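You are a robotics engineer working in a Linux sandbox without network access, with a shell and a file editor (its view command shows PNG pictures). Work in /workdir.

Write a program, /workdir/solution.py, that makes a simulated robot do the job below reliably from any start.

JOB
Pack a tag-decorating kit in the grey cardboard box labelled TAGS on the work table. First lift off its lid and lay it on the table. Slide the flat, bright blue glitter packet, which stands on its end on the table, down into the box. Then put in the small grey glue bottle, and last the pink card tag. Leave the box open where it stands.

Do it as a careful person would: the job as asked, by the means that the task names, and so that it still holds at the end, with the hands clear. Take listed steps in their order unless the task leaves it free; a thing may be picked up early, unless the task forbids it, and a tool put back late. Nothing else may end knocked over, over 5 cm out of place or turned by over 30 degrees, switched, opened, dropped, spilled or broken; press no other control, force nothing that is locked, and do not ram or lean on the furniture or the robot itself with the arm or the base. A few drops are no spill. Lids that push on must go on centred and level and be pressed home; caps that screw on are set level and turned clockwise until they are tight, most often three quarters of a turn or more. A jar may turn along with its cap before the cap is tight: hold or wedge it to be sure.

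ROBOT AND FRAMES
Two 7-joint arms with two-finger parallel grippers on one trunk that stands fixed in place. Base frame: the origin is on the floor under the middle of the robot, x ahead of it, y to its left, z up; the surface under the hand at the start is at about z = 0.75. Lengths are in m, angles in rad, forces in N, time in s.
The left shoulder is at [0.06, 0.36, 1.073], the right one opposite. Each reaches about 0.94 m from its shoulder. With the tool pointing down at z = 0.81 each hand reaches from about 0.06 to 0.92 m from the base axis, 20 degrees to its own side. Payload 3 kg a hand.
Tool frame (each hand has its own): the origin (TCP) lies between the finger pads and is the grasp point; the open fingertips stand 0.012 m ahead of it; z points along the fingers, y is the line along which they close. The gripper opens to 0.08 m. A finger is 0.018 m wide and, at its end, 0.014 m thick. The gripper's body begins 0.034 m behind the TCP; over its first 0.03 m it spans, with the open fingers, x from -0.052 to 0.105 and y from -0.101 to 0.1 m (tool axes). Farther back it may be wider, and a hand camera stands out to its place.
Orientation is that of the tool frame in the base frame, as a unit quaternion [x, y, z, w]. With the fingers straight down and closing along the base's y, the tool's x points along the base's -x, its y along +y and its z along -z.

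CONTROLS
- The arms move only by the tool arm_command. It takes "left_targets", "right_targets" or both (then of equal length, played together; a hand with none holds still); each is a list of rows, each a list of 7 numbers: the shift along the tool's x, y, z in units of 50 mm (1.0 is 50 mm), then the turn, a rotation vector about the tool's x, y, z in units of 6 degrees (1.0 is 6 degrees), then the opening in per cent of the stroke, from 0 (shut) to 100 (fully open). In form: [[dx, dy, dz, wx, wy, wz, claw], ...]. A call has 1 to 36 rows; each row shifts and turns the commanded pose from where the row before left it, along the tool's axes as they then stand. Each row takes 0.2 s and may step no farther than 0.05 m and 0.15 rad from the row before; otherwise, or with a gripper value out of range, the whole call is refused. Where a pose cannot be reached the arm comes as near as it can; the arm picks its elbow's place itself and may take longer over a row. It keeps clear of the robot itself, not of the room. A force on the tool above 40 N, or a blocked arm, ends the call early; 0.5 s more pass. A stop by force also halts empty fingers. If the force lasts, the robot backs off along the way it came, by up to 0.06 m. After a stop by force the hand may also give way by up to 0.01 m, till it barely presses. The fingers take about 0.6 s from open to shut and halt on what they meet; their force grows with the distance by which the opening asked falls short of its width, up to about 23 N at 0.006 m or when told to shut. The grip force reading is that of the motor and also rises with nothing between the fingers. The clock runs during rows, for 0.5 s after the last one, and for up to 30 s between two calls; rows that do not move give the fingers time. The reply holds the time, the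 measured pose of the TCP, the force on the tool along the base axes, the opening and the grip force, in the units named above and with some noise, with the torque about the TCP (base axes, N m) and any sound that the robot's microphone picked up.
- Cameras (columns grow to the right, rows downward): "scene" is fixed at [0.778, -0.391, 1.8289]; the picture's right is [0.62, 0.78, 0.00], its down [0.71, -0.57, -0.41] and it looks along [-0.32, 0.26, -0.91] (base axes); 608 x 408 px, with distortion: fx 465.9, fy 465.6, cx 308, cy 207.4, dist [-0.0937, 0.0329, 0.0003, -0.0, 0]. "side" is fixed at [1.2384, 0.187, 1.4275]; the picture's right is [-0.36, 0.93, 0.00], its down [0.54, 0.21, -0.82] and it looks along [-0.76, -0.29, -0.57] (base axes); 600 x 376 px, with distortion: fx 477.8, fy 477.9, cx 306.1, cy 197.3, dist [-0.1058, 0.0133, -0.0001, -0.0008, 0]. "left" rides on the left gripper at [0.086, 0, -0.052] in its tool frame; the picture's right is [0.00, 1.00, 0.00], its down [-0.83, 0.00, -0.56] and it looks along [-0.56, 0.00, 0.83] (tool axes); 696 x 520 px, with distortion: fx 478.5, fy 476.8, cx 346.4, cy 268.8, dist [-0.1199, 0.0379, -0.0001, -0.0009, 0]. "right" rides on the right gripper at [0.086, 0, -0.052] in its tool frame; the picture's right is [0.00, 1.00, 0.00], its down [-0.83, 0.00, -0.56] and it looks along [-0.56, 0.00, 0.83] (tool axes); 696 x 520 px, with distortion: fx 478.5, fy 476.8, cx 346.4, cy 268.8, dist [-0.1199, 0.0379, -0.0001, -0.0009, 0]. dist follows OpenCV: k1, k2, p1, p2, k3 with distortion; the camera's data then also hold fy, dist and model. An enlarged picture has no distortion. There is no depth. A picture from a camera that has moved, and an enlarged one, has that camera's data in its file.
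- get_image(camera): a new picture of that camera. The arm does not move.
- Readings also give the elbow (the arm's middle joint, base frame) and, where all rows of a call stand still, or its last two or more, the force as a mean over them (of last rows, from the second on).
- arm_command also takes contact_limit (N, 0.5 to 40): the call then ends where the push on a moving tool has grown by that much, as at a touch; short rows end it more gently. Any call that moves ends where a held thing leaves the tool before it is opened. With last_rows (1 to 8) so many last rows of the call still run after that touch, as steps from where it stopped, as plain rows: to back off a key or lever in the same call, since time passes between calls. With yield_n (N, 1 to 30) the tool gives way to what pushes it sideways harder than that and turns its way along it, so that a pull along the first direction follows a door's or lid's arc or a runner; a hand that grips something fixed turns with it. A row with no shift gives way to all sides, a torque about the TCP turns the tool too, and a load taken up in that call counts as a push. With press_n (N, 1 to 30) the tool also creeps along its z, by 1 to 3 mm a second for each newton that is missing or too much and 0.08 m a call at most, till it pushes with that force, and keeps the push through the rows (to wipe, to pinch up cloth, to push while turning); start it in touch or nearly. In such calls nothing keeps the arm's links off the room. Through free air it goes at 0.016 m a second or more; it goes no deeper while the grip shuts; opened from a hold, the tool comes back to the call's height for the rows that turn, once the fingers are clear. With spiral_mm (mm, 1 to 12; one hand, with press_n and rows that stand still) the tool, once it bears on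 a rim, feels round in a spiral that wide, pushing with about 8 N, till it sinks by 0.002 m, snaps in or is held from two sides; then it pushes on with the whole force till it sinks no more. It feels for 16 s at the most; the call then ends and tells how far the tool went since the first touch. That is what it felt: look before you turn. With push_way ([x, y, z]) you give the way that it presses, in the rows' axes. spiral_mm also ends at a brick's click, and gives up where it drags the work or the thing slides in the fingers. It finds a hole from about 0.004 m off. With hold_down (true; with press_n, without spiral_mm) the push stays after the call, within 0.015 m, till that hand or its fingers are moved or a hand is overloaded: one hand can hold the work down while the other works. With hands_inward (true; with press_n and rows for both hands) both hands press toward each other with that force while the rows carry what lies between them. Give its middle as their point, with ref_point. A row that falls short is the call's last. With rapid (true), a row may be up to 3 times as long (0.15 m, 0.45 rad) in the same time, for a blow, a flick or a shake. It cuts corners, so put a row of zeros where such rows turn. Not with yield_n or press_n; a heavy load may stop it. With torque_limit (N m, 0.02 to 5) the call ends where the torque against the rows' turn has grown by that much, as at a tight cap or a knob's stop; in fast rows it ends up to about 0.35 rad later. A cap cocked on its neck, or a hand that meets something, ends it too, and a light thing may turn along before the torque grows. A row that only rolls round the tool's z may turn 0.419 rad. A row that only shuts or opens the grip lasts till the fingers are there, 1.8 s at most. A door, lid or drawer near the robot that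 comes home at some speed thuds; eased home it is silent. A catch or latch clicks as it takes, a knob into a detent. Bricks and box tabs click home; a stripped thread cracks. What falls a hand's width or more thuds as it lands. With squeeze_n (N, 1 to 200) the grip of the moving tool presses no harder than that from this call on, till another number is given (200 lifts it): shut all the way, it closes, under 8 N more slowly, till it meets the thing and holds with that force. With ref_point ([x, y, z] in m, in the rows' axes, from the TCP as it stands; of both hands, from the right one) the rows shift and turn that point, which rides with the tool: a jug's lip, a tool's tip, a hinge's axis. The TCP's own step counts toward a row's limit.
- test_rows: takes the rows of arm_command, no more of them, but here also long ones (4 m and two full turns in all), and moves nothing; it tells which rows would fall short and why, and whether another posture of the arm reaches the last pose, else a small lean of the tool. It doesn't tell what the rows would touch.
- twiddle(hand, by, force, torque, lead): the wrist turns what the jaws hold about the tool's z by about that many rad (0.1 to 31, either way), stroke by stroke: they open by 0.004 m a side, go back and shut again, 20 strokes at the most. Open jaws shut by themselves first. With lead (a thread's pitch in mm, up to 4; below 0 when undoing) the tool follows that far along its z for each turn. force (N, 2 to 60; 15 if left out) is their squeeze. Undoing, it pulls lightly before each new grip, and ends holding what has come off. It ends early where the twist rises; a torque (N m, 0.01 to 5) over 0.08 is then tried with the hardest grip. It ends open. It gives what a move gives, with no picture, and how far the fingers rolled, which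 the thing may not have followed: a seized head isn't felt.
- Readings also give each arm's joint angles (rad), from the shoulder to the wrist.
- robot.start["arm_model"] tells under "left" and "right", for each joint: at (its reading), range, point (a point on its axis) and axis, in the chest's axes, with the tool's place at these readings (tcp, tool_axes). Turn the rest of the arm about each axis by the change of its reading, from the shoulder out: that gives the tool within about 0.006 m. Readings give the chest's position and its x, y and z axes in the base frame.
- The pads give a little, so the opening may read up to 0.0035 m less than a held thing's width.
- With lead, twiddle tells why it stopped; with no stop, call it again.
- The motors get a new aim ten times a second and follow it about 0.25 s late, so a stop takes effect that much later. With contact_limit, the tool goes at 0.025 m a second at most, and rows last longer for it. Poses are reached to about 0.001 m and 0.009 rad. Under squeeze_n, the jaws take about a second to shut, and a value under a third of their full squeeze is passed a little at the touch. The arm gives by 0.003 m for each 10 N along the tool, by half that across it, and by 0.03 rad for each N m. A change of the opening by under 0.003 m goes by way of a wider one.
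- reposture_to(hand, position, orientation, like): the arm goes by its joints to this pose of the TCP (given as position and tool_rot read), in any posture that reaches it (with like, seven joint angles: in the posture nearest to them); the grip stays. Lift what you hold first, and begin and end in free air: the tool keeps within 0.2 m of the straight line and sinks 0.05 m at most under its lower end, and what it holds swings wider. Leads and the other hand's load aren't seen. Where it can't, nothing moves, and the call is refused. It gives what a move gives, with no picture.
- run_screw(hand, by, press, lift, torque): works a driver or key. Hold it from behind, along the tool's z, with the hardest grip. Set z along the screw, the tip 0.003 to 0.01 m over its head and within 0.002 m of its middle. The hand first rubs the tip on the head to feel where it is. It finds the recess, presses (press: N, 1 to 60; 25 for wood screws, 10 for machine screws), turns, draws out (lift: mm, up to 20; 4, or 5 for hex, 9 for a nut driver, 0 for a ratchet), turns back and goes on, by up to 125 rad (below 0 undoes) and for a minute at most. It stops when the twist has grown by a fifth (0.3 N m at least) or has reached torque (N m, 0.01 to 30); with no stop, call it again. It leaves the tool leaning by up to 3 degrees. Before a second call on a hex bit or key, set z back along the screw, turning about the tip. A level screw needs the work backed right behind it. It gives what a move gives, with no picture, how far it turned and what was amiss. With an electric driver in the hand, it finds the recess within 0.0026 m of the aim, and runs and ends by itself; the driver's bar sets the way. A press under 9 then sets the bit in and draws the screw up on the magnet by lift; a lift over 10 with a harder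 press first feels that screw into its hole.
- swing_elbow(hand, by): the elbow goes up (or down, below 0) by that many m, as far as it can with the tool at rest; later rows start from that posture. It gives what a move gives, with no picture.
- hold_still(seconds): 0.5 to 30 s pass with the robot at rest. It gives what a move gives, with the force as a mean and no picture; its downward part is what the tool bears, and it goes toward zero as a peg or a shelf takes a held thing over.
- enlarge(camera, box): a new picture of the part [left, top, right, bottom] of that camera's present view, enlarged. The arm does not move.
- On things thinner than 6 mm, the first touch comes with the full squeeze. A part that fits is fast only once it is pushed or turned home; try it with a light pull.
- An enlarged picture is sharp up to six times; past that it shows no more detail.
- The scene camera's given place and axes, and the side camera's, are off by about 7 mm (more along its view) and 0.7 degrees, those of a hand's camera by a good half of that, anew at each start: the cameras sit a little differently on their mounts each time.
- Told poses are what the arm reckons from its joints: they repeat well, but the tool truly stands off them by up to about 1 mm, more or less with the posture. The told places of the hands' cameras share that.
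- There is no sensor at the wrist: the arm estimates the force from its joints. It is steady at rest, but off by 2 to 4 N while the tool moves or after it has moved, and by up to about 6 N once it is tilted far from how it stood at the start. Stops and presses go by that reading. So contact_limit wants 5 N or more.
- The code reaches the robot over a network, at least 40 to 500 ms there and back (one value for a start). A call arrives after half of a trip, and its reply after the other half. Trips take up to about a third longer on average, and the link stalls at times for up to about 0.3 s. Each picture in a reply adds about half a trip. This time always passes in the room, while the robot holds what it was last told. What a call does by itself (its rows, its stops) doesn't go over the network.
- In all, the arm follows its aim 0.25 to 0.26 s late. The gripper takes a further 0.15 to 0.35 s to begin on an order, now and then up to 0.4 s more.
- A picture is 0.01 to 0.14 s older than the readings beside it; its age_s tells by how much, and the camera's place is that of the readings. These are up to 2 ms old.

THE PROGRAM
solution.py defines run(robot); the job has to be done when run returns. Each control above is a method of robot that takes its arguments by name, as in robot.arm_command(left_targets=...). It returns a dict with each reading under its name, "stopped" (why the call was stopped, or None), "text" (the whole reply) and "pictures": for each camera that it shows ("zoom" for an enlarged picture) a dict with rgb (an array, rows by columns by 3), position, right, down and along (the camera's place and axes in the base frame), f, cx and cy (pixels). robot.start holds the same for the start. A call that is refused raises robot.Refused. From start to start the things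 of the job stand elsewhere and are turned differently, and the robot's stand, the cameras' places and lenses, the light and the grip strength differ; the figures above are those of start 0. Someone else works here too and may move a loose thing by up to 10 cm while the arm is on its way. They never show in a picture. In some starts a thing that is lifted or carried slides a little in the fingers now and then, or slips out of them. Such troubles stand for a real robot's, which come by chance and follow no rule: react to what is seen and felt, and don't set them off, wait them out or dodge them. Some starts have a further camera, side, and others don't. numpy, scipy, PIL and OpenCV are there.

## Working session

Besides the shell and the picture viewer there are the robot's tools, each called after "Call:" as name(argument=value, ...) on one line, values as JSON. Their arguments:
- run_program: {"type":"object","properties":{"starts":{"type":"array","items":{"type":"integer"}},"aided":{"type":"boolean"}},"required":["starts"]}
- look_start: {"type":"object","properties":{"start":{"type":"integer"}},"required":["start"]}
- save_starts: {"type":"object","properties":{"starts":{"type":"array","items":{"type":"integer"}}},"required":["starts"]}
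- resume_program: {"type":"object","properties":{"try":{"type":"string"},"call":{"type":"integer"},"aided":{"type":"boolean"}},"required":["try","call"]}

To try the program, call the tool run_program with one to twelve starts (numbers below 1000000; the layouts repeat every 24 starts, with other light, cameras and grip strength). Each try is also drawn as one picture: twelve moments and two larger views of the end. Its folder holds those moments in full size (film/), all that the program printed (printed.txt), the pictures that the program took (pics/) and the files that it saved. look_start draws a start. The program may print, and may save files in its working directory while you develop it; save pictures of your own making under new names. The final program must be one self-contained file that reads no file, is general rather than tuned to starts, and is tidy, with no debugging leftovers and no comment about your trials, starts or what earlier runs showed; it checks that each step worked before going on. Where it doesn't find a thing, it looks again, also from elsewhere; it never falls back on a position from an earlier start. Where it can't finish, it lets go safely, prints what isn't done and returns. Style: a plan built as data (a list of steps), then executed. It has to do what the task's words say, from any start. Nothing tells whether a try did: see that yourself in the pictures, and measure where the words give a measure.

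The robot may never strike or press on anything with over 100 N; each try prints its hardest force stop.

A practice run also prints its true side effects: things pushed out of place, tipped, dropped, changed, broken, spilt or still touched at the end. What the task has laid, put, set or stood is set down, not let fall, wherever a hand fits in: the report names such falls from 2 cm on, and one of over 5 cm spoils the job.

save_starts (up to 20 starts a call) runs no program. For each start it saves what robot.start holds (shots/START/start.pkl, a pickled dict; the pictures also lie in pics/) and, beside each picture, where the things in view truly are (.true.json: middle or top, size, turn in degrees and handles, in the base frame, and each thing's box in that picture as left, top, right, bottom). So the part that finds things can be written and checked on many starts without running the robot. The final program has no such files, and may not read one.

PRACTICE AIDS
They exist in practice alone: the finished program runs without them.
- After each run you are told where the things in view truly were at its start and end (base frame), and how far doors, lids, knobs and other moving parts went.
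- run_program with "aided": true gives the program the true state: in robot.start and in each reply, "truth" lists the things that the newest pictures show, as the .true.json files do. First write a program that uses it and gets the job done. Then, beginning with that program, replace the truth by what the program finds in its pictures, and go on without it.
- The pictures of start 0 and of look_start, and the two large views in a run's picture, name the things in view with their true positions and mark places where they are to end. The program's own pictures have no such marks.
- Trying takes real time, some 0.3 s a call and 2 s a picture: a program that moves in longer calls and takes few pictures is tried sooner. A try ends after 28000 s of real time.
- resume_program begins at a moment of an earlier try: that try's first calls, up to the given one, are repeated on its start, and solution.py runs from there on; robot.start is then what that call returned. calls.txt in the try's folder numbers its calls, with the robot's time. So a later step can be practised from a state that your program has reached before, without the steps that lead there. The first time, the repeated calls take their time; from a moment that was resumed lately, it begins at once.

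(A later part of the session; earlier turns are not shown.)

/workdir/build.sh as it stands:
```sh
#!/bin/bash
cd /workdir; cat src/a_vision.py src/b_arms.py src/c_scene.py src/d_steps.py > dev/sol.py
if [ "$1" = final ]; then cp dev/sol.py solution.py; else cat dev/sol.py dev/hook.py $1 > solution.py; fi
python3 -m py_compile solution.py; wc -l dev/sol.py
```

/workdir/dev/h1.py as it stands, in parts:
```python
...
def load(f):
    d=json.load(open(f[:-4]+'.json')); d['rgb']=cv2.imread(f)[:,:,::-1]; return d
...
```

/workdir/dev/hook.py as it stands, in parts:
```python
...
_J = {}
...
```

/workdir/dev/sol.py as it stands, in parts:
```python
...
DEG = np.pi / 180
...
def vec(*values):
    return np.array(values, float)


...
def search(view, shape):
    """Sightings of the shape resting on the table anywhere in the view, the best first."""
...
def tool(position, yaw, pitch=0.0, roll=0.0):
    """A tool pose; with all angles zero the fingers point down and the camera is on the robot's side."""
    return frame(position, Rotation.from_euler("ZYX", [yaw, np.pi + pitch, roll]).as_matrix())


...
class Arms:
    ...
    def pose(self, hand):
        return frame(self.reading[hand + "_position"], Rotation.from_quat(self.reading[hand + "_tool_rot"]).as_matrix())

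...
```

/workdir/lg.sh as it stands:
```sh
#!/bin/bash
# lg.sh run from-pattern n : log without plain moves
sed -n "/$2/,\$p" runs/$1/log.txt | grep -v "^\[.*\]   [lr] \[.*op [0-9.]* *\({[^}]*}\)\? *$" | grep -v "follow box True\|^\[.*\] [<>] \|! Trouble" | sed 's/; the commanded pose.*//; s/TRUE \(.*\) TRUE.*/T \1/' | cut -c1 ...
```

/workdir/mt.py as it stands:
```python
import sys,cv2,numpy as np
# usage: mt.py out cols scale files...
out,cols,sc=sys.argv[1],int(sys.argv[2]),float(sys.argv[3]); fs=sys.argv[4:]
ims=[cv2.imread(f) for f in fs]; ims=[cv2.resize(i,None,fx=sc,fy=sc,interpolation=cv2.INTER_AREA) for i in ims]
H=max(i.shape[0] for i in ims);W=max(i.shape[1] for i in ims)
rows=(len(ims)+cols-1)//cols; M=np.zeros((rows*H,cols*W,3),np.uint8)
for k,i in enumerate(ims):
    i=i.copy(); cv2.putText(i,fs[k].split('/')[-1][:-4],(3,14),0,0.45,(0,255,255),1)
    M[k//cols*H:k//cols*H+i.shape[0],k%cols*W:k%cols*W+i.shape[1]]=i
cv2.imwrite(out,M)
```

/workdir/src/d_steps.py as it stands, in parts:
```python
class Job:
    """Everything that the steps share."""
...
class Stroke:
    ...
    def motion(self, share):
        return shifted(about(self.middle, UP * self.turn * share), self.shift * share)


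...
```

Call:
run_program(starts=[124,126,130,132,134,138,141,142], aided=true)

```text
start 124: the program ran to its end; ended at 806 s after 390 calls; force stops 1, the hardest at 40 N; side effects: none; picture: runs/025_start124/film.png
truly, at the start (base frame, m): grey tag box lid middle [0.57, -0.245, 0.882], turned -133.0 degrees; work table top [0.83, -0.05, 0.75], turned -90.0 degrees; blue glitter pack middle [0.45, -0.265, 0.806], turned 91.0 degrees; small glue bottle middle [0.516, -0.055, 0.792], turned -157.0 degrees; pink card tag middle [0.625, 0.166, 0.75], turned -27.0 degrees; grey tag box middle [0.57, -0.245, 0.82], turned -133.0 degrees; wooden paste brush middle [0.75, 0.16, 0.758], turned -88.0 degrees
truly, at the end (base frame, m): grey tag box lid middle [0.528, 0.319, 0.761], turned 179.0 degrees; work table top [0.83, -0.05, 0.75], turned -90.0 degrees; blue glitter pack middle [0.554, -0.26, 0.81], turned 138.0 degrees; grey box top [0.57, -0.244, 0.754], turned -133.0 degrees; small glue bottle middle [0.577, -0.205, 0.796], turned 62.0 degrees; pink card tag middle [0.591, -0.213, 0.803], turned -133.0 degrees; blue glued book block middle [0.553, 0.61, 0.786], turned 3.0 degrees; rust glued book block middle [0.55, 0.61, 0.762], turned 0.0 degrees; teal painted board middle [0.55, -0.71, 0.751], turned -86.0 degrees; punch lever middle [0.786, -0.65, 0.844], turned to -0.0 degrees (shut 0.0, open 13.0); rubber stamp middle [0.705, 0.545, 0.789], turned -90.0 degrees
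truly, parts that move: punch lever turns from 0 (shut) to 13 (open) degrees: -0 at the start, -0 to -0 on the way, -0 at the end; wide green page turns from 156 (shut) to 15 (open) degrees: 15 at the start, 15 to 15 on the way, 15 at the end; punch pin slides from 0 (shut) to 9 (open) mm: 0 at the start, 0 to 0 on the way, 0 at the end; journal front cover turns from 90 (shut) to 0 (open) degrees: 88.7 at the start, 88.7 to 88.7 on the way, 88.7 at the end; left table drawer slides from 0 (shut) to 320 (open) mm: 0 at the start, 0 to 0 on the way, 0 at the end
5 done; Trouble: stopped in row 6 (right hand): the held thing left the tool; the commanded pose is now the measured o | Trouble: forced drop | Trouble: forced drop | Trouble: stopped in row 9 (right hand): the held thing left the tool; the commanded pose is now the measured o | Trouble: the tag is not in the fingers calls 390 sim 806.1 real 1382 MB 274

start 126: the program ran to its end; ended at 559 s after 266 calls; force stops 0; side effects: none; picture: runs/025_start126/film.png
truly, at the start (base frame, m): grey tag box lid middle [0.501, -0.105, 0.882], turned -105.0 degrees; work table top [0.83, -0.1, 0.75], turned -90.0 degrees; blue glitter pack middle [0.467, -0.246, 0.806], turned 46.0 degrees; small glue bottle middle [0.519, 0.216, 0.792], turned 29.0 degrees; pink card tag middle [0.563, 0.022, 0.75], turned 105.0 degrees; grey tag box middle [0.501, -0.105, 0.82], turned -105.0 degrees
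truly, at the end (base frame, m): grey tag box lid middle [0.631, 0.221, 0.761], turned -105.0 degrees; work table top [0.83, -0.1, 0.75], turned -90.0 degrees; blue glitter pack middle [0.497, -0.127, 0.81], turned -15.0 degrees; grey box top [0.501, -0.105, 0.754], turned -105.0 degrees; small glue bottle middle [0.612, 0.198, 0.786], turned 75.0 degrees; pink card tag middle [0.563, 0.022, 0.75], turned 105.0 degrees; blue glued book block middle [0.553, 0.56, 0.786], turned 3.0 degrees; rust glued book block middle [0.55, 0.56, 0.762], turned 0.0 degrees; punch lever middle [0.786, -0.7, 0.844], turned to -0.0 degrees (shut 0.0, open 13.0)
truly, parts that move: punch lever turns from 0 (shut) to 13 (open) degrees: -0 at the start, -0 to -0 on the way, -0 at the end; journal front cover turns from 90 (shut) to 0 (open) degrees: 88.7 at the start, 88.7 to 88.7 on the way, 88.7 at the end; cream journal page turns from 89 (shut) to 5 (open) degrees: 88.9 at the start, 88.9 to 88.9 on the way, 88.9 at the end; wide green page turns from 156 (shut) to 15 (open) degrees: 15 at the start, 15 to 15 on the way, 15 at the end; magenta doily page turns from 155 (shut) to 13 (open) degrees: 13.3 at the start, 13.3 to 13.3 on the way, 13.3 at the end; title page turns from 154 (shut) to 12 (open) degrees: 11.5 at the start, 11.5 to 11.5 on the way, 11.5 at the end; front cover turns from 90 (shut) to 10 (open) degrees: 9.5 at the start, 9.5 to 9.5 on the way, 9.5 at the end
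3 done; Trouble: forced drop | Trouble: forced drop | Trouble: the glue bottle cannot be grasped where it is | Trouble: the left hand fell short of its goal | Trouble: the left hand fell short of its goal | Trouble: the glue bottle is not found | Not done: put the glue bottle into the box; put the card tag into the box calls 266 sim 558.9 real 1018 MB 274

start 130: the program ran to its end; ended at 564 s after 232 calls; force stops 0; side effects: none; picture: runs/025_start130/film.png
truly, at the start (base frame, m): grey tag box lid middle [0.478, -0.109, 0.882], turned -126.0 degrees; work table top [0.78, -0.05, 0.75], turned -90.0 degrees; blue glitter pack middle [0.594, -0.376, 0.806], turned 179.0 degrees; small glue bottle middle [0.596, 0.107, 0.792], turned -103.0 degrees; pink card tag middle [0.458, 0.14, 0.75], turned -28.0 degrees; wooden paste brush middle [0.7, 0.16, 0.758], turned -88.0 degrees; paste dish middle [0.78, 0.24, 0.762], turned -90.0 degrees; bone folder middle [0.71, 0.351, 0.756], turned -82.0 degrees; grey cover board middle [0.795, 0.1, 0.754], turned -87.0 degrees; ink pad middle [0.8, 0.39, 0.76], turned -87.0 degrees; wide green page middle [1.009, 0.138, 0.907], turned to 15.0 degrees (shut 156.0, open 15.0); magenta doily page middle [1.012, 0.143, 0.907], turned to 13.3 degrees (shut 155.0, open 13.0); title page middle [1.015, 0.147, 0.907], turned to 11.5 degrees (shut 154.0, open 12.0); front cover middle [1.018, 0.151, 0.907], turned to 9.5 degrees (shut 90.0, open 10.0); grey tag box middle [0.478, -0.109, 0.82], turned -126.0 degrees; ink pad lid middle [0.885, 0.395, 0.757], turned -94.0 degrees
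truly, at the end (base frame, m): grey tag box lid middle [0.52, 0.3, 0.761], turned -120.0 degrees; work table top [0.78, -0.05, 0.75], turned -90.0 degrees; blue glitter pack middle [0.489, -0.095, 0.81], turned -36.0 degrees; small glue bottle middle [0.473, -0.148, 0.796], turned -157.0 degrees; pink card tag middle [0.437, -0.128, 0.802], turned -127.0 degrees; blue glued book block middle [0.503, 0.61, 0.786], turned 3.0 degrees; punch lever middle [0.736, -0.65, 0.844], turned to -0.0 degrees (shut 0.0, open 13.0); rust glued book block middle [0.5, 0.61, 0.762], turned 0.0 degrees; rubber stamp middle [0.655, 0.545, 0.789], turned -90.0 degrees; teal painted board middle [0.5, -0.71, 0.751], turned -86.0 degrees; index card middle [0.635, 0.65, 0.75], turned -90.0 degrees
truly, parts that move: wide green page turns from 156 (shut) to 15 (open) degrees: 15 at the start, 15 to 15 on the way, 15 at the end; magenta doily page turns from 155 (shut) to 13 (open) degrees: 13.3 at the start, 13.3 to 13.3 on the way, 13.3 at the end; title page turns from 154 (shut) to 12 (open) degrees: 11.5 at the start, 11.5 to 11.5 on the way, 11.5 at the end; front cover turns from 90 (shut) to 10 (open) degrees: 9.5 at the start, 9.5 to 9.5 on the way, 9.5 at the end; punch lever turns from 0 (shut) to 13 (open) degrees: -0 at the start, -0 to -0 on the way, -0 at the end; journal front cover turns from 90 (shut) to 0 (open) degrees: 88.7 at the start, 88.7 to 88.7 on the way, 88.7 at the end; left table drawer slides from 0 (shut) to 320 (open) mm: 0 at the start, 0 to 0 on the way, 0 at the end
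5 done; Trouble: stopped in row 10 (right hand): the held thing left the tool; the commanded pose is now the measured  | Trouble: stopped in row 1 (left hand): the held thing left the tool; the commanded pose is now the measured on | Trouble: forced drop calls 232 sim 564.1 real 932 MB 274

start 132: the program ran to its end; ended at 332 s after 153 calls; force stops 0; side effects: none; picture: runs/025_start132/film.png
truly, at the start (base frame, m): grey tag box lid middle [0.578, -0.222, 0.882], turned 33.0 degrees; work table top [0.83, -0.1, 0.75], turned -90.0 degrees; blue glitter pack middle [0.553, -0.368, 0.806], turned -94.0 degrees; small glue bottle middle [0.457, 0.115, 0.792], turned -100.0 degrees; pink card tag middle [0.514, -0.084, 0.75], turned 171.0 degrees; grey tag box middle [0.578, -0.222, 0.82], turned 33.0 degrees
truly, at the end (base frame, m): grey tag box lid middle [0.609, 0.24, 0.761], turned 0.0 degrees; work table top [0.83, -0.1, 0.75], turned -90.0 degrees; blue glitter pack middle [0.596, -0.212, 0.81], turned 123.0 degrees; small glue bottle middle [0.599, -0.081, 0.764], turned -85.0 degrees; pink card tag middle [0.514, -0.084, 0.75], turned 171.0 degrees; blue glued book block middle [0.553, 0.56, 0.786], turned 3.0 degrees; rust glued book block middle [0.55, 0.56, 0.762], turned 0.0 degrees; punch lever middle [0.786, -0.7, 0.844], turned to -0.0 degrees (shut 0.0, open 13.0)
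truly, parts that move: punch lever turns from 0 (shut) to 13 (open) degrees: -0 at the start, -0 to -0 on the way, -0 at the end; punch pin slides from 0 (shut) to 9 (open) mm: 0 at the start, 0 to 0 on the way, 0 at the end; pink and orange flap turns from 0 (shut) to 180 (open) degrees: 0 at the start, 0 to 0 on the way, 0 at the end; rust orange flap turns from 0 (shut) to 180 (open) degrees: 0 at the start, 0 to 0 on the way, 0 at the end
3 done; Trouble: forced drop | Trouble: forced drop | Trouble: the glue bottle cannot be grasped where it is | Trouble: the glue bottle cannot be grasped where it is | Trouble: the glue bottle cannot be grasped where it is | Not done: put the glue bottle into the box; put the card tag into the box calls 153 sim 332.1 real 541 MB 274

start 134: the program ran to its end; ended at 584 s after 265 calls; force stops 0; side effects: none; picture: runs/025_start134/film.png
truly, at the start (base frame, m): grey tag box lid middle [0.545, -0.052, 0.882], turned 166.0 degrees; work table top [0.83, -0.05, 0.75], turned -90.0 degrees; blue glitter pack middle [0.505, -0.185, 0.806], turned 139.0 degrees; small glue bottle middle [0.571, 0.271, 0.792], turned -43.0 degrees; pink card tag middle [0.477, 0.159, 0.75], turned 115.0 degrees; grey tag box middle [0.545, -0.052, 0.82], turned 166.0 degrees
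truly, at the end (base frame, m): grey tag box lid middle [0.51, -0.36, 0.761], turned -120.0 degrees; work table top [0.83, -0.05, 0.75], turned -90.0 degrees; blue glitter pack middle [0.525, -0.048, 0.81], turned -104.0 degrees; small glue bottle middle [0.583, -0.044, 0.796], turned -166.0 degrees; pink card tag middle [0.575, -0.082, 0.801], turned -14.0 degrees; blue glued book block middle [0.553, 0.61, 0.786], turned 3.0 degrees; rust glued book block middle [0.55, 0.61, 0.762], turned 0.0 degrees; teal painted board middle [0.55, -0.71, 0.751], turned -86.0 degrees; punch lever middle [0.786, -0.65, 0.844], turned to -0.0 degrees (shut 0.0, open 13.0); rubber stamp middle [0.705, 0.545, 0.789], turned -90.0 degrees
truly, parts that move: punch lever turns from 0 (shut) to 13 (open) degrees: -0 at the start, -0 to -0 on the way, -0 at the end; punch pin slides from 0 (shut) to 9 (open) mm: 0 at the start, 0 to 0 on the way, 0 at the end; rust orange flap turns from 0 (shut) to 180 (open) degrees: 0 at the start, 0 to 0 on the way, 0 at the end; red orange flap turns from 0 (shut) to 180 (open) degrees: 0 at the start, 0 to 0 on the way, 0 at the end; dark page turns from 164 (shut) to 23 (open) degrees: 163.5 at the start, 163.5 to 163.5 on the way, 163.5 at the end; wide green page turns from 156 (shut) to 15 (open) degrees: 15 at the start, 15 to 15 on the way, 15 at the end; magenta doily page turns from 155 (shut) to 13 (open) degrees: 13.3 at the start, 13.3 to 13.3 on the way, 13.3 at the end; journal front cover turns from 90 (shut) to 0 (open) degrees: 88.7 at the start, 88.7 to 88.7 on the way, 88.7 at the end
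5 done; Trouble: forced drop | Trouble: forced drop calls 265 sim 584.1 real 1041 MB 274

start 138: the program ran to its end; ended at 552 s after 243 calls; force stops 0; side effects: none; picture: runs/025_start138/film.png
truly, at the start (base frame, m): grey tag box lid middle [0.568, -0.274, 0.882], turned -78.0 degrees; work table top [0.83, -0.05, 0.75], turned -90.0 degrees; blue glitter pack middle [0.661, -0.569, 0.806], turned 119.0 degrees; small glue bottle middle [0.605, 0.112, 0.792], turned 61.0 degrees; pink card tag middle [0.475, -0.011, 0.75], turned 90.0 degrees; red flat brush middle [0.764, -0.06, 0.758], turned -86.0 degrees; wooden paste brush middle [0.75, 0.16, 0.758], turned -88.0 degrees; grey tag box middle [0.568, -0.274, 0.82], turned -78.0 degrees; grey cover board middle [0.845, 0.1, 0.754], turned -87.0 degrees; cream cover board middle [0.852, -0.063, 0.754], turned -87.0 degrees
truly, at the end (base frame, m): grey tag box lid middle [0.531, 0.3, 0.761], turned -120.0 degrees; work table top [0.83, -0.05, 0.75], turned -90.0 degrees; blue glitter pack middle [0.573, -0.294, 0.81], turned -168.0 degrees; small glue bottle middle [0.58, -0.237, 0.796], turned -173.0 degrees; pink card tag middle [0.565, -0.236, 0.803], turned 102.0 degrees; blue glued book block middle [0.553, 0.61, 0.786], turned 3.0 degrees; rust glued book block middle [0.55, 0.61, 0.762], turned 0.0 degrees; teal painted board middle [0.55, -0.71, 0.751], turned -86.0 degrees; punch lever middle [0.786, -0.65, 0.844], turned to -0.0 degrees (shut 0.0, open 13.0); rubber stamp middle [0.705, 0.545, 0.789], turned -90.0 degrees
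truly, parts that move: punch lever turns from 0 (shut) to 13 (open) degrees: -0 at the start, -0 to -0 on the way, -0 at the end; punch pin slides from 0 (shut) to 9 (open) mm: 0 at the start, 0 to 0 on the way, 0 at the end; journal front cover turns from 90 (shut) to 0 (open) degrees: 88.7 at the start, 88.7 to 88.7 on the way, 88.7 at the end; heat tool switch slides from 0 (shut) to 9 (open) mm: 0 at the start, 0 to 0 on the way, 0 at the end; wide green page turns from 156 (shut) to 15 (open) degrees: 15 at the start, 15 to 15 on the way, 15 at the end; green fold-out flap turns from 0 (shut) to 180 (open) degrees: 0 at the start, 0 to 0 on the way, 0 at the end; left table drawer slides from 0 (shut) to 320 (open) mm: 0 at the start, 0 to 0 on the way, 0 at the end
5 done; Trouble: forced drop | Trouble: forced drop calls 243 sim 551.5 real 941 MB 274

start 141: the program ran to its end; ended at 683 s after 309 calls; force stops 0; side effects: none; picture: runs/025_start141/film.png
truly, at the start (base frame, m): grey tag box lid middle [0.559, -0.146, 0.882], turned 122.0 degrees; work table top [0.83, -0.1, 0.75], turned -90.0 degrees; blue glitter pack middle [0.583, -0.413, 0.806], turned 171.0 degrees; small glue bottle middle [0.566, 0.099, 0.792], turned -130.0 degrees; pink card tag middle [0.578, 0.212, 0.75], turned 92.0 degrees; grey tag box middle [0.559, -0.146, 0.82], turned 122.0 degrees
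truly, at the end (base frame, m): grey tag box lid middle [0.532, 0.319, 0.761], turned 30.0 degrees; work table top [0.83, -0.1, 0.75], turned -90.0 degrees; blue glitter pack middle [0.549, -0.13, 0.81], turned -147.0 degrees; grey box top [0.56, -0.147, 0.754], turned 122.0 degrees; small glue bottle middle [0.594, -0.165, 0.796], turned -23.0 degrees; pink card tag middle [0.582, -0.175, 0.803], turned 123.0 degrees; blue glued book block middle [0.553, 0.56, 0.786], turned 3.0 degrees; rust glued book block middle [0.55, 0.56, 0.762], turned 0.0 degrees; punch lever middle [0.786, -0.7, 0.844], turned to -0.0 degrees (shut 0.0, open 13.0)
truly, parts that move: punch lever turns from 0 (shut) to 13 (open) degrees: -0 at the start, -0 to -0 on the way, -0 at the end; punch pin slides from 0 (shut) to 9 (open) mm: 0 at the start, 0 to 0 on the way, 0 at the end; journal front cover turns from 90 (shut) to 0 (open) degrees: 88.7 at the start, 88.7 to 88.7 on the way, 88.7 at the end; peach journal page turns from 90 (shut) to 9 (open) degrees: 89.4 at the start, 89.4 to 89.4 on the way, 89.4 at the end; cream journal page turns from 89 (shut) to 5 (open) degrees: 88.9 at the start, 88.9 to 88.9 on the way, 88.9 at the end; journal back cover turns from 90 (shut) to 180 (open) degrees: 89.7 at the start, 89.7 to 89.7 on the way, 89.7 at the end; lilac journal page turns from 89 (shut) to 7 (open) degrees: 89.2 at the start, 89.2 to 89.2 on the way, 89.2 at the end; red orange flap turns from 0 (shut) to 180 (open) degrees: 0 at the start, 0 to 0 on the way, 0 at the end
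5 done; Trouble: forced drop | Trouble: forced drop calls 309 sim 682.8 real 1151 MB 275

start 142: the program ran to its end; ended at 580 s after 261 calls; force stops 0; side effects: none; picture: runs/025_start142/film.png
truly, at the start (base frame, m): grey tag box lid middle [0.615, -0.231, 0.882], turned 51.0 degrees; work table top [0.88, -0.05, 0.75], turned -90.0 degrees; blue glitter pack middle [0.495, -0.51, 0.806], turned 160.0 degrees; small glue bottle middle [0.668, -0.074, 0.792], turned 35.0 degrees; pink card tag middle [0.614, 0.425, 0.75], turned -80.0 degrees; grey tag box middle [0.615, -0.231, 0.82], turned 51.0 degrees
truly, at the end (base frame, m): grey tag box lid middle [0.599, 0.12, 0.761], turned 45.0 degrees; work table top [0.88, -0.05, 0.75], turned -90.0 degrees; blue glitter pack middle [0.628, -0.214, 0.81], turned 142.0 degrees; small glue bottle middle [0.58, -0.246, 0.796], turned -155.0 degrees; pink card tag middle [0.61, -0.272, 0.801], turned -128.0 degrees; blue glued book block middle [0.603, 0.61, 0.786], turned 3.0 degrees; rust glued book block middle [0.6, 0.61, 0.762], turned 0.0 degrees; teal painted board middle [0.6, -0.71, 0.751], turned -86.0 degrees
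truly, parts that move: journal front cover turns from 90 (shut) to 0 (open) degrees: 88.7 at the start, 88.7 to 88.7 on the way, 88.7 at the end; lilac journal page turns from 89 (shut) to 7 (open) degrees: 89.2 at the start, 89.2 to 89.2 on the way, 89.2 at the end; peach journal page turns from 90 (shut) to 9 (open) degrees: 89.4 at the start, 89.4 to 89.4 on the way, 89.4 at the end; journal back cover turns from 90 (shut) to 180 (open) degrees: 89.7 at the start, 89.7 to 89.7 on the way, 89.7 at the end; punch lever turns from 0 (shut) to 13 (open) degrees: -0 at the start, -0 to -0 on the way, -0 at the end; rust orange flap turns from 0 (shut) to 180 (open) degrees: 0 at the start, 0 to 0 on the way, 0 at the end; pink and orange flap turns from 0 (shut) to 180 (open) degrees: 0 at the start, 0 to 0 on the way, 0 at the end; punch pin slides from 0 (shut) to 9 (open) mm: 0 at the start, 0 to 0 on the way, 0 at the end
5 done; Trouble: stopped in row 7 (right hand): the held thing left the tool; the commanded pose is now the measured o | Trouble: stopped in row 1 (right hand): the held thing left the tool; the commanded pose is now the measured o | Trouble: forced drop calls 261 sim 579.9 real 1042 MB 274
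```

```bash
cd /workdir && ./lg.sh 025_start124 'DROP glue' 75 | cut -c1-200 | tail -n +1 | grep -v "follow card tag True"; echo; grep -n -B6 -A6 "40 N\|above" runs/025_start124/log.txt | cut -c1-220 | head -50
```

```text
[ 333.5 c176] FORCED DROP glue bottle -0.5
[ 333.5 c176] TROUBLE forced drop
[ 348.4 c185] follow glue bottle True m0.82 s1.00 [ 488.5 -104.4  764. ] x-50.0 up0 moved 2.0 TRUE [ 490. -104.  764.] 129.0 tilt 90
[ 349.7 c187] follow glue bottle True m0.81 s1.00 [ 488.4 -104.5  764. ] x-50.1 up0 moved 0.1 TRUE [ 490. -104.  764.] 129.0 tilt 90
[ 366.9 c192] follow glue bottle True m0.82 s1.00 [ 489.7 -102.8  764. ] x-50.2 up0 moved 2.1 TRUE [ 490. -104.  764.] 129.0 tilt 90
[ 389.2 c202] load glue bottle True m0.81 s0.69 in hand [24.1 -0.  29.7] lean [-45.   0.] world [528.7   0.  831.3] TRUE [530.   0. 833.] -46.0 tilt 0
[ 393.0 c204]   l [526.1   2.6 829.3] [-30.1 -45.    0.1] err [0.5 0.6 2.7] 0.1 F [-1.1  1.   2.3] op 0.0143 {'contact_limit': 5} stopped in row 2 (left hand): touch [0.0
[ 406.0 c209] follow glue bottle True m1.00 s1.00 [528.2  -0.1 792.5] x-29.8 up1 moved 0.8 TRUE [530.   0. 792.] -45.0 tilt 0
[ 411.8 c213] follow glue bottle True m0.99 s1.00 [527.4  -0.8 792.5] x-30.1 up1 moved 1.1 TRUE [530.   0. 792.] -45.0 tilt 0
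[ 421.1 c219]    SOUND  0.0, 0.0], [0.0, 1.0, 0.0003], [0.0, -0.0003, 1.0]] heard: thud stopped in row 9 (right hand): the held thing left the tool
[ 423.4 c219]   r [ 558.4  -67.  1030. ] [64.4  0.1 -0.2] err [-19.3 141.   38. ] 73.0 F [-0.2 -1.1 -0.1] op 0.0  stopped in row 9 (right hand): the held thing left the t
[ 423.4 c219] TROUBLE stopped in row 9 (right hand): the held thing left the tool
[ 438.1 c228] follow glue bottle True m0.98 s1.00 [552.1 -24.5 792.5] x-9.0 up1 moved 0.5 TRUE [554. -24. 792.] -40.0 tilt 0
[ 439.4 c230] follow glue bottle True m0.98 s1.00 [552.3 -24.6 792.5] x-9.5 up1 moved 0.1 TRUE [554. -24. 792.] -40.0 tilt 0
[ 444.9 c234] follow glue bottle True m1.00 s1.00 [551.5 -25.1 792.5] x-9.2 up1 moved 0.9 TRUE [554. -24. 792.] -40.0 tilt 0
[ 460.7 c243] load glue bottle True m0.88 s0.56 in hand [-0.  0. 43.] lean [ 0. -0.] world [ 578.2 -208.3  949.7] TRUE [ 577. -206.  949.] 62.0 tilt 1
[ 470.6 c247]   r [ 578.6 -208.   855.3] [137.7  -0.1   0.5] err [0.6 0.6 2.9] 0.5 F [-1.2 -0.5  3.2] op 0.014 {'contact_limit': 6} stopped in row 8 (right hand): touch [
[ 480.9 c252] inside glue bottle True 619 T [ 577. -205.  796.] 62.0 tilt 0
[ 503.3 c260] follow card tag False m0.04 s0.89 [623.9 166.9 750.4] x152.5 up-0 moved 0.0 TRUE [661. 223. 750.] -27.0 tilt 0
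[ 519.6 c267]   l [660.2 223.7 763. ] [-26.9   0.1  -0.2] err [0.8 0.2 7.1] 0.2 F [-0.4  0.2  2.8] op 0.068 {'contact_limit': 5} stopped in row 2 (left hand): touch [-0.1
[ 541.4 c275]   l [581.7 141.5 763. ] [-85.2  -0.2   0. ] err [ 0.2 -0.4  7. ] 0.2 F [-0.8  2.4  0.4] op 0.068 {'contact_limit': 5} stopped in row 2 (left hand): touch [-
[ 565.8 c284]   l [495.9 101.9 762.9] [ 5.3 -0.2  0. ] err [-0.3 -0.6  6.8] 0.2 F [-0.1  1.5  2.8] op 0.0165 {'contact_limit': 5} stopped in row 3 (left hand): touch [-0.
[ 584.1 c292]   l [447.2 100.2 762.9] [5.2 0.  0.3] err [-0.3  0.3  7.2] 0.2 F [-2.1  1.8  3.7] op 0.0165 {'contact_limit': 5} stopped in row 2 (left hand): touch [-0.25,
[ 614.0 c305]   r [386.3  94.3 755.8] [94.7  0.2 56. ] err [ 1.1 -0.8 -2.5] 0.2 F [-3.8 -4.5 -0.1] op 0.0049  stopped in row 3 (right hand): the held thing left the tool 
[ 617.7 c307]   r [387.3  95.1 798.4] [94.6 -0.1 56.2] err [ 0.2 -0.2  0.1] 0.3 F [-2.  -3.3  0. ] op 0.0005  stopped in row 6 (right hand): the held thing left the tool 
[ 624.7 c311]    SOUND  [[1.0, 0.0, 0.0], [0.0, 1.0, 0.0], [0.0, 0.0, 1.0]] heard: thud
[ 633.8 c313] load card tag False m0.00 s0.89 in hand [ 0.  0. 51.] lean [0. 0.] world [ 569.2 -244.4  988.9] TRUE [561. -62. 750.] -123.0 tilt 180
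[ 636.2 c315] load card tag False m0.00 s0.79 in hand [ 0.  0. 51.] lean [0. 0.] world [ 569.2 -244.5  988.9] TRUE [561. -62. 750.] -123.0 tilt 180
[ 636.2 c315] TROUBLE the tag is not in the fingers
[ 665.5 c332]   r [558.9 -62.2 762.7] [57.5 -0.   0.2] err [-0.2  0.3  6.3] 0.1 F [0.7 0.9 1.6] op 0.068 {'contact_limit': 5} stopped in row 2 (right hand): touch [-0.14,
[ 669.8 c333]   r [531.4 -12.1 762.5] [73.5 -0.1  0.1] err [ 31.9 -53.3  -0.2] 16.6 F [-1.8  2.1  2.3] op 0.068 {'press_n': 10} stopped in row 19 (right hand): the force 
[ 683.8 c340]   r [535.1 -12.9 762.5] [71.9 -0.2 -0. ] err [0.2 0.2 6.9] 0.2 F [-0.4  0.6  1.6] op 0.068 {'contact_limit': 5} stopped in row 3 (right hand): touch [-0.09,
[ 711.7 c349]   l [496.7  47.8 762.8] [-2.5  0.  -0.1] err [0.8 0.5 6.1] 0.2 F [-1.6  0.8  3.7] op 0.0162 {'contact_limit': 5} stopped in row 3 (left hand): touch [-0.22,
[ 730.0 c357]   l [450.1  48.9 763.1] [-1.5 -0.1 -0.3] err [0.4 0.2 6.9] 0.2 F [-0.2  0.5  3.7] op 0.0162 {'contact_limit': 5} stopped in row 2 (left hand): touch [-0.07,
[ 758.2 c370]   r [386.   50.1 769.2] [87.7  0.  56.2] err [ 1.6 -0.3 -4.1] 0.2 F [-3.  -3.8 -0.4] op 0.0038  stopped in row 5 (right hand): the held thing left the tool 
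[ 776.2 c377] load card tag True m1.00 s0.88 in hand [ 2.6  0.5 56.7] lean [-0.2 -0.1] world [ 566.4 -243.7  982.6] TRUE [ 567. -244.  983.] -180.0 tilt 90
[ 794.2 c384]   r [ 599.3 -219.   860.4] [47.3 -0.1  0. ] err [0.2 0.6 2.3] 0.1 F [-1.   2.   2.1] op 0.0 {'contact_limit': 6} stopped in row 9 (right hand): touch [-0.24
[ 802.4 c389] inside card tag True 1480 T [ 591. -213.  803.] -133.0 tilt 102

379-[ 652.7 c327] < next_stroke right op 0.068 shift [-60. 104.   0.] turn 33 cpu 0.0
380-[ 656.3 c328]   r [558.9 -62.3 919.3] [57.6  0.2 -0.4] err [-0.3 -0.4 -0.7] 0.5 F [-1.2  0.5 -0.7] op 0.068   
381-[ 662.5 c329]   r [559.1 -61.9 786.5] [57.5  0.2 -0.4] err [-0.1 -0.  -0.5] 0.4 F [0.6 0.9 1.7] op 0.068 {'contact_limit': 12}  
382-[ 662.5 c330] follow card tag True m1.00 s0.90 [559.  -62.7 750.4] x-122.5 up0 moved 0.9 TRUE [561. -62. 750.] -123.0 tilt 180
383-[ 663.7 c331]   r [558.9 -62.1 782.3] [57.5  0.   0.3] err [-0.2  0.6 -0.1] 0.2 F [-1.7  1.3  0.7] op 0.068   
384-[ 665.5 c332]   r [558.9 -62.2 762.7] [57.5 -0.   0.2] err [-0.2  0.3  6.3] 0.1 F [0.7 0.9 1.6] op 0.068 {'contact_limit': 5} stopped in row 2 (right hand): touch [-0.14, 0.19, -0.01]
385:[ 669.8 c333]   r [531.4 -12.1 762.5] [73.5 -0.1  0.1] err [ 31.9 -53.3  -0.2] 16.6 F [-1.8  2.1  2.3] op 0.068 {'press_n': 10} stopped in row 19 (right hand): the force on the tool passed its limit at 40 N (the read
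386-[ 671.8 c334]   r [531.4 -12.6 862.3] [73.5 -0.2 -0. ] err [ 0.  -0.5 -0.2] 0.1 F [-0.3 -0.3  0.9] op 0.068   
387-[ 671.8 c335] follow card tag True m1.00 s1.00 [535.  -12.7 750.4] x-108.2 up0 moved 3.7 TRUE [536. -12. 750.] -108.0 tilt 180
388-[ 671.8 c335] > next_stroke
389-[ 671.8 c335] < next_stroke right op 0.068 shift [-60.  63.   0.] turn 18 cpu 0.0
390-[ 674.7 c336]   r [534.5 -12.6 919.7] [71.9 -0.2 -0. ] err [-0.5  0.1 -0.3] 0.2 F [-1.2  0.3  1. ] op 0.068   
391-[ 680.8 c337]   r [534.5 -12.6 787.5] [71.9 -0.2 -0. ] err [-0.5  0.1  0.5] 0.2 F [-1.3 -1.5  0.5] op 0.068 {'contact_limit': 12}  
```

```bash
cd /workdir && ./lg.sh 025_start126 'DROP glue' 40; echo; ./lg.sh 025_start132 'DROP glue' 12
```

```text
[ 224.6 c111] FORCED DROP glue bottle 0.0
[ 224.6 c111] TROUBLE forced drop
[ 241.2 c120] follow glue bottle False m0.02 s1.00 [620.6 203.3 764. ] x74.6 up0 moved 0.0 TRUE [612. 198. 786.] 75.0 tilt 90
[ 245.9 c122] follow glue bottle True m0.65 s1.00 [607.2 191.5 764. ] x75.4 up-0 moved 17.8 TRUE [612. 198. 786.] 75.0 tilt 90
[ 250.7 c124] follow glue bottle False m0.04 s1.00 [607.2 191.5 764. ] x75.4 up-0 moved 0.0 TRUE [612. 198. 786.] 75.0 tilt 90
[ 255.3 c126] follow glue bottle False m0.54 s1.00 [607.2 191.5 764. ] x75.4 up-0 moved 0.0 TRUE [612. 198. 786.] 75.0 tilt 90
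[ 274.0 c135] follow glue bottle True m0.68 s1.00 [613.  195.9 764. ] x75.4 up-0 moved 10.9 TRUE [612. 198. 786.] 75.0 tilt 90
[ 274.0 c135] TROUBLE the glue bottle cannot be grasped where it is
[ 276.0 c137] follow glue bottle False m0.63 s1.00 [613.  195.9 764. ] x75.4 up-0 moved 0.0 TRUE [612. 198. 786.] 75.0 tilt 90
[ 280.6 c139] follow glue bottle False m0.05 s1.00 [613.  195.9 764. ] x75.4 up-0 moved 0.0 TRUE [612. 198. 786.] 75.0 tilt 90
[ 299.2 c148] follow glue bottle False m0.03 s1.00 [621.3 187.7 764. ] x75.2 up0 moved 0.0 TRUE [612. 198. 786.] 75.0 tilt 90
[ 303.8 c150] follow glue bottle False m0.37 s1.00 [621.3 187.7 764. ] x75.2 up0 moved 0.0 TRUE [612. 198. 786.] 75.0 tilt 90
[ 308.8 c152] follow glue bottle False m0.26 s1.00 [749.5 331.1 764. ] x14.2 up0 moved 0.0 TRUE [612. 198. 786.] 75.0 tilt 90
[ 313.4 c154] follow glue bottle False m0.21 s1.00 [749.5 331.1 764. ] x14.2 up0 moved 0.0 TRUE [612. 198. 786.] 75.0 tilt 90
[ 317.9 c155] TROUBLE the left hand fell short of its goal
[ 335.4 c164] follow glue bottle False m0.03 s1.00 [621.  203.3 764. ] x74.7 up0 moved 0.0 TRUE [612. 198. 786.] 75.0 tilt 90
[ 340.7 c166] follow glue bottle False m0.18 s1.00 [621.  203.3 764. ] x74.7 up0 moved 0.0 TRUE [612. 198. 786.] 75.0 tilt 90
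[ 345.7 c168] follow glue bottle False m0.24 s1.00 [749.6 331.4 764. ] x14.4 up0 moved 0.0 TRUE [612. 198. 786.] 75.0 tilt 90
[ 350.3 c170] follow glue bottle False m0.21 s1.00 [749.6 331.4 764. ] x14.4 up0 moved 0.0 TRUE [612. 198. 786.] 75.0 tilt 90
[ 354.5 c171] TROUBLE the left hand fell short of its goal
[ 377.0 c182] follow glue bottle False m0.04 s1.00 [621.4 203.4 764. ] x74.6 up0 moved 0.0 TRUE [612. 198. 786.] 75.0 tilt 90
[ 381.5 c184] follow glue bottle True m0.64 s1.00 [607.1 191.3 764. ] x75.3 up-0 moved 18.7 TRUE [612. 198. 786.] 75.0 tilt 90
[ 386.0 c186] follow glue bottle False m0.02 s1.00 [607.1 191.3 764. ] x75.3 up-0 moved 0.0 TRUE [612. 198. 786.] 75.0 tilt 90
[ 390.5 c188] follow glue bottle False m0.53 s1.00 [607.1 191.3 764. ] x75.3 up-0 moved 0.0 TRUE [612. 198. 786.] 75.0 tilt 90
[ 408.7 c197] follow glue bottle False m0.02 s1.00 [620.6 203.5 764. ] x74.8 up0 moved 0.0 TRUE [612. 198. 786.] 75.0 tilt 90
[ 413.2 c199] follow glue bottle False m0.19 s1.00 [620.6 203.5 764. ] x74.8 up0 moved 0.0 TRUE [612. 198. 786.] 75.0 tilt 90
[ 418.1 c201] follow glue bottle False m0.18 s1.00 [755.  278.9 764. ] x-179.3 up0 moved 0.0 TRUE [612. 198. 786.] 75.0 tilt 90
[ 422.6 c203] follow glue bottle False m0.07 s1.00 [755.  278.9 764. ] x-179.3 up0 moved 0.0 TRUE [612. 198. 786.] 75.0 tilt 90
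[ 444.9 c215] follow glue bottle False m0.00 s1.00 [614.6 178.4 764. ] x74.7 up0 moved 0.0 TRUE [612. 198. 786.] 75.0 tilt 90
[ 449.3 c217] follow glue bottle False m0.01 s1.00 [614.6 178.4 764. ] x74.7 up0 moved 0.0 TRUE [612. 198. 786.] 75.0 tilt 90
[ 454.2 c219] follow glue bottle False m0.37 s1.00 [756.8 330.1 764. ] x-170.7 up-0 moved 0.0 TRUE [612. 198. 786.] 75.0 tilt 90
[ 458.7 c221] follow glue bottle False m0.30 s1.00 [756.8 330.1 764. ] x-170.7 up-0 moved 0.0 TRUE [612. 198. 786.] 75.0 tilt 90
[ 458.7 c221] TROUBLE the glue bottle is not found
[ 476.1 c230] follow glue bottle False m0.03 s1.00 [621.  203.5 764. ] x74.5 up0 moved 0.0 TRUE [612. 198. 786.] 75.0 tilt 90
[ 480.6 c232] follow glue bottle False m0.19 s1.00 [621.  203.5 764. ] x74.5 up0 moved 0.0 TRUE [612. 198. 786.] 75.0 tilt 90
[ 485.4 c234] follow glue bottle False m0.27 s1.00 [749.4 331.2 764. ] x14.3 up0 moved 0.0 TRUE [612. 198. 786.] 75.0 tilt 90
[ 490.0 c236] follow glue bottle False m0.21 s1.00 [749.4 331.2 764. ] x14.3 up0 moved 0.0 TRUE [612. 198. 786.] 75.0 tilt 90
[ 512.4 c248] follow glue bottle False m0.00 s1.00 [613.7 178.4 764. ] x74.5 up-0 moved 0.0 TRUE [612. 198. 786.] 75.0 tilt 90
[ 517.0 c250] follow glue bottle False m0.02 s1.00 [613.7 178.4 764. ] x74.5 up-0 moved 0.0 TRUE [612. 198. 786.] 75.0 tilt 90
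[ 521.9 c252] follow glue bottle False m0.36 s1.00 [757.4 327.8 764. ] x6.9 up0 moved 0.0 TRUE [612. 198. 786.] 75.0 tilt 90

[ 299.2 c131] FORCED DROP glue bottle 0.6
[ 299.2 c131] TROUBLE forced drop
[ 316.6 c140] follow glue bottle True m0.84 s1.00 [596.9 -80.  764. ] x95.3 up-0 moved 1.3 TRUE [599. -81. 764.] -85.0 tilt 90
[ 318.4 c142] follow glue bottle True m0.86 s1.00 [597.2 -80.1 764. ] x95.4 up-0 moved 0.3 TRUE [599. -81. 764.] -85.0 tilt 90
[ 318.4 c142] TROUBLE the glue bottle cannot be grasped where it is
[ 320.2 c144] follow glue bottle True m0.85 s1.00 [597.2 -80.1 764. ] x95.4 up-0 moved 0.0 TRUE [599. -81. 764.] -85.0 tilt 90
[ 321.9 c146] follow glue bottle True m0.84 s1.00 [597.1 -80.1 764. ] x95.4 up-0 moved 0.1 TRUE [599. -81. 764.] -85.0 tilt 90
[ 321.9 c146] TROUBLE the glue bottle cannot be grasped where it is
[ 323.7 c148] follow glue bottle True m0.85 s1.00 [597.3 -80.  764. ] x95.4 up-0 moved 0.2 TRUE [599. -81. 764.] -85.0 tilt 90
[ 325.4 c150] follow glue bottle True m0.86 s1.00 [597.3 -80.  764. ] x95.4 up-0 moved 0.0 TRUE [599. -81. 764.] -85.0 tilt 90
[ 325.4 c150] TROUBLE the glue bottle cannot be grasped where it is
[ 327.2 c152] follow glue bottle True m0.85 s1.00 [597.2 -80.1 764. ] x95.4 up-0 moved 0.2 TRUE [599. -81. 764.] -85.0 tilt 90
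```

```bash
cd /workdir && python3 - <<'E'
import glob,re,numpy as np
seen=set()
for f in sorted(glob.glob('runs/0[12]*_start*/log.txt')):
    L=open(f).read().splitlines(); r=f.split('/')[1]
    if int(r[:3])<17: continue
    for i,l in enumerate(L):
        if re.search(r'\] TROUBLE (stopped.*left the tool|the tag is not in the f|.*slipped)',l):
            prev=[x for x in L[:i] if ' follow ' in x and 'follow box' not in x and 'follow lid' not in x][-1]
            name=re.search(r'follow (.*?) (True|False)',prev)[1]
            hand=[x for x in L[:i] if re.search(r'\]   [lr] \[',x)][-1]
            nxt=[x for x in L[i:] if name in x and 'TRUE' in x][:1]
            print(r,name,'from',prev.split('TRUE')[1][:20],'hand',hand[15:42],'->',nxt[0].split('TRUE')[1] if nxt else None)
E
grep -n "passed its limit" runs/025_start124/log.txt | cut -c200-500; sed -n '333p' runs/025_start124/calls.txt; grep -l "passed its limit" runs/0[12]*/log.txt
```

```text
019_start51 glitter packet from  [ 604. -345.  806.] hand r [ 619.  -340.8  890.6] [1 ->  [ 604. -344.  806.] -166.0 tilt 0 
019_start51 glue bottle from  [472. -26. 792.] 91 hand  r [472.1 -26.8 867.9] [47. ->  [471. -26. 792.] 92.0 tilt 0 
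019_start51 card tag from  [433.  99. 750.] -8 hand  r [ 483.3  103.8 1029.6] [ ->  [472.  62. 750.] -55.0 tilt 0 
020_start69 glitter packet from  [ 734. -426.  772.] hand r [ 703.5 -441.2  960.3] [  ->  [ 720. -431.  772.] 115.0 tilt 88 
020_start69 glitter packet from  [ 720. -431.  772.] hand  r [ 651.4 -441.   920.1] [ ->  [ 688. -333.  771.] 157.0 tilt 90 
020_start69 glue bottle from  [566.  99. 792.] -1 hand  r [ 565.4   88.4 1030.8] [ ->  [617. 148. 764.] -46.0 tilt 90 
020_start87 glitter packet from  [ 414. -459.  806.] hand r [ 412.  -460.2 1030.4] [2 ->  [ 369. -384.  770.] -133.0 tilt 90 
020_start87 glitter packet from  [ 477. -162.  806.] hand  r [ 476.  -148.8  890. ] [ ->  [ 477. -158.  806.] 90.0 tilt 0 
020_start87 glue bottle from  [521. -36. 792.] 11 hand  r [518.8 -38.3 867.2] [32. ->  [520. -36. 792.] 114.0 tilt 0 
022_start102 glitter packet from  [ 467. -246.  806.] hand r [ 466.8 -247.2  884.8] [4 ->  [ 468. -247.  806.] 47.0 tilt 0
022_start110 glitter packet from  [ 505. -185.  806.] hand l [ 504.8 -185.9  890.2] [- ->  [ 531. -174.  770.] 154.0 tilt 90
022_start111 glitter packet from  [ 414. -459.  806.] hand r [ 414.  -459.2  885.5] [2 ->  [ 415. -460.  806.] -159.0 tilt 0
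025_start124 glitter packet from  [ 530. -479.  806.] hand r [ 548.6 -478.6 1029.9] [- ->  [ 544. -479.  806.] 120.0 tilt 0
025_start124 glue bottle from  [530.   0. 792.] -4 hand  r [ 558.4  -67.  1030. ] [ ->  [554. -24. 792.] -40.0 tilt 0
025_start124 card tag from  [434.  98. 750.] -8 hand  l [ 476.3  -45.1 1114.8] [ ->  [561. -62. 750.] -123.0 tilt 180
025_start130 glitter packet from  [ 594. -376.  806.] hand r [ 561.9 -291.2 1030.3] [4 ->  [ 570. -314.  806.] -149.0 tilt 0
025_start130 glue bottle from  [596. 107. 792.] -1 hand  l [594.8 106.7 867.3] [-24 ->  [595. 106. 792.] -105.0 tilt 0
025_start142 glitter packet from  [ 495. -510.  806.] hand r [ 599.2 -510.2 1030.3] [- ->  [ 554. -507.  806.] 160.0 tilt 0
025_start142 glitter packet from  [ 554. -507.  806.] hand r [ 599.1 -507.8 1029.9] [- ->  [ 568. -567.  770.] 165.0 tilt 90
mit at 40 N (the readings are fro [-0.17, -0.07, -0.02]
333 669.8 s arm_command
runs/020_start69/log.txt
runs/025_start124/log.txt
```

```bash
cd /workdir && ls -t runs/025_start124/pics/*.png | xargs -n1 basename | sort | tail -22 | tr '\n' ' '; python3 - <<'E'
import glob,json
for f in sorted(glob.glob('/workdir/runs/025_start124/pics/*_right.json'))[-16:]:
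    print(f[-14:], [round(x,3) for x in json.load(open(f))['position']])
E
ls runs/025_start124/film
```

```text
338_left.png 344_right.png 358_left.png 360_left.png 362_left.png 363_right.png 365_left.png 366_right.png 369_right.png 371_right.png 376_right.png 381_right.png 384_right.png 389_right.png 394_left.png 399_left.png 402_left.png 407_left.png 413_right.png 425_left.png 429_right.png 438_right.png 268_right.json [0.495, -0.062, 1.065]
272_right.json [0.481, -0.074, 0.931]
282_right.json [0.641, -0.267, 1.045]
292_right.json [0.591, -0.22, 1.111]
344_right.json [0.348, 0.007, 0.838]
363_right.json [0.396, -0.52, 1.289]
366_right.json [0.396, -0.199, 1.29]
369_right.json [0.501, -0.094, 1.022]
371_right.json [0.5, -0.096, 1.022]
376_right.json [0.512, -0.135, 0.839]
381_right.json [0.506, -0.095, 0.914]
384_right.json [0.507, -0.095, 0.839]
389_right.json [0.474, -0.037, 0.911]
413_right.json [0.336, -0.033, 0.837]
429_right.json [0.539, -0.282, 1.063]
438_right.json [0.592, -0.217, 1.111]
00_0s.png
01_28s.png
02_71s.png
03_98s.png
04_132s.png
05_190s.png
06_243s.png
07_341s.png
08_428s.png
09_532s.png
10_744s.png
11_806s.png
```

```bash
cd /workdir && P=runs/025_start124/pics; python3 mt.py pics/a.png 2 0.8 $P/371_right.png $P/376_right.png $P/381_right.png $P/384_right.png
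```

```text
(no output)
```

View /workdir/pics/a.png

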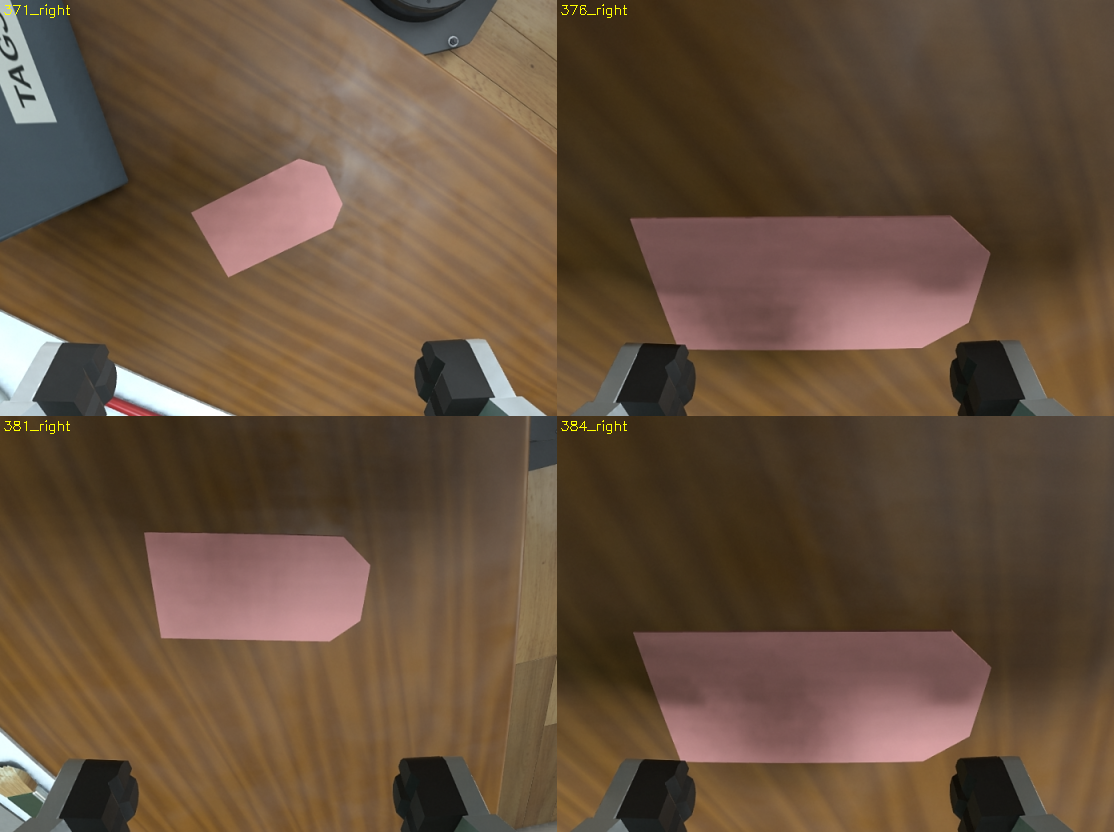

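```bash
cd /workdir && cat > /tmp/x.py <<'E'

def run(robot):
    job = Job(robot); arms = job.arms; _J['job']=job; h='right'
    arms.claw[h]=0.068
    press = tool((0.559,-0.0627,arms.pose(h)[2,3]), 57.5*DEG)
    st = Stroke(h, press, .068, vec(.559,-.0627,.75), vec(-.06,.104,0), 33*DEG)
    count = int(max(np.linalg.norm(st.shift) / 0.0045, abs(st.turn) / 0.038)) + 2
    path = [press] * 3 + [st.motion(s) @ press for s in np.linspace(0, 1, count)]
    rows = arms.rows({h: path}, .006, .05)[h]
    for k in range(0, len(rows), 30):
        r = robot.arm_command(right_targets=rows[k:k+30], press_n=10)
        print(k, r['right_position'], r['right_ft_force'], r['right_joint angles'], r['right_elbow'], r['stopped'])
        if r['stopped']: print(r['text'][-700:]); break
    print(robot.start['right_joint angles'])
E
./build.sh /tmp/x.py
```

```text
1699 dev/sol.py
```

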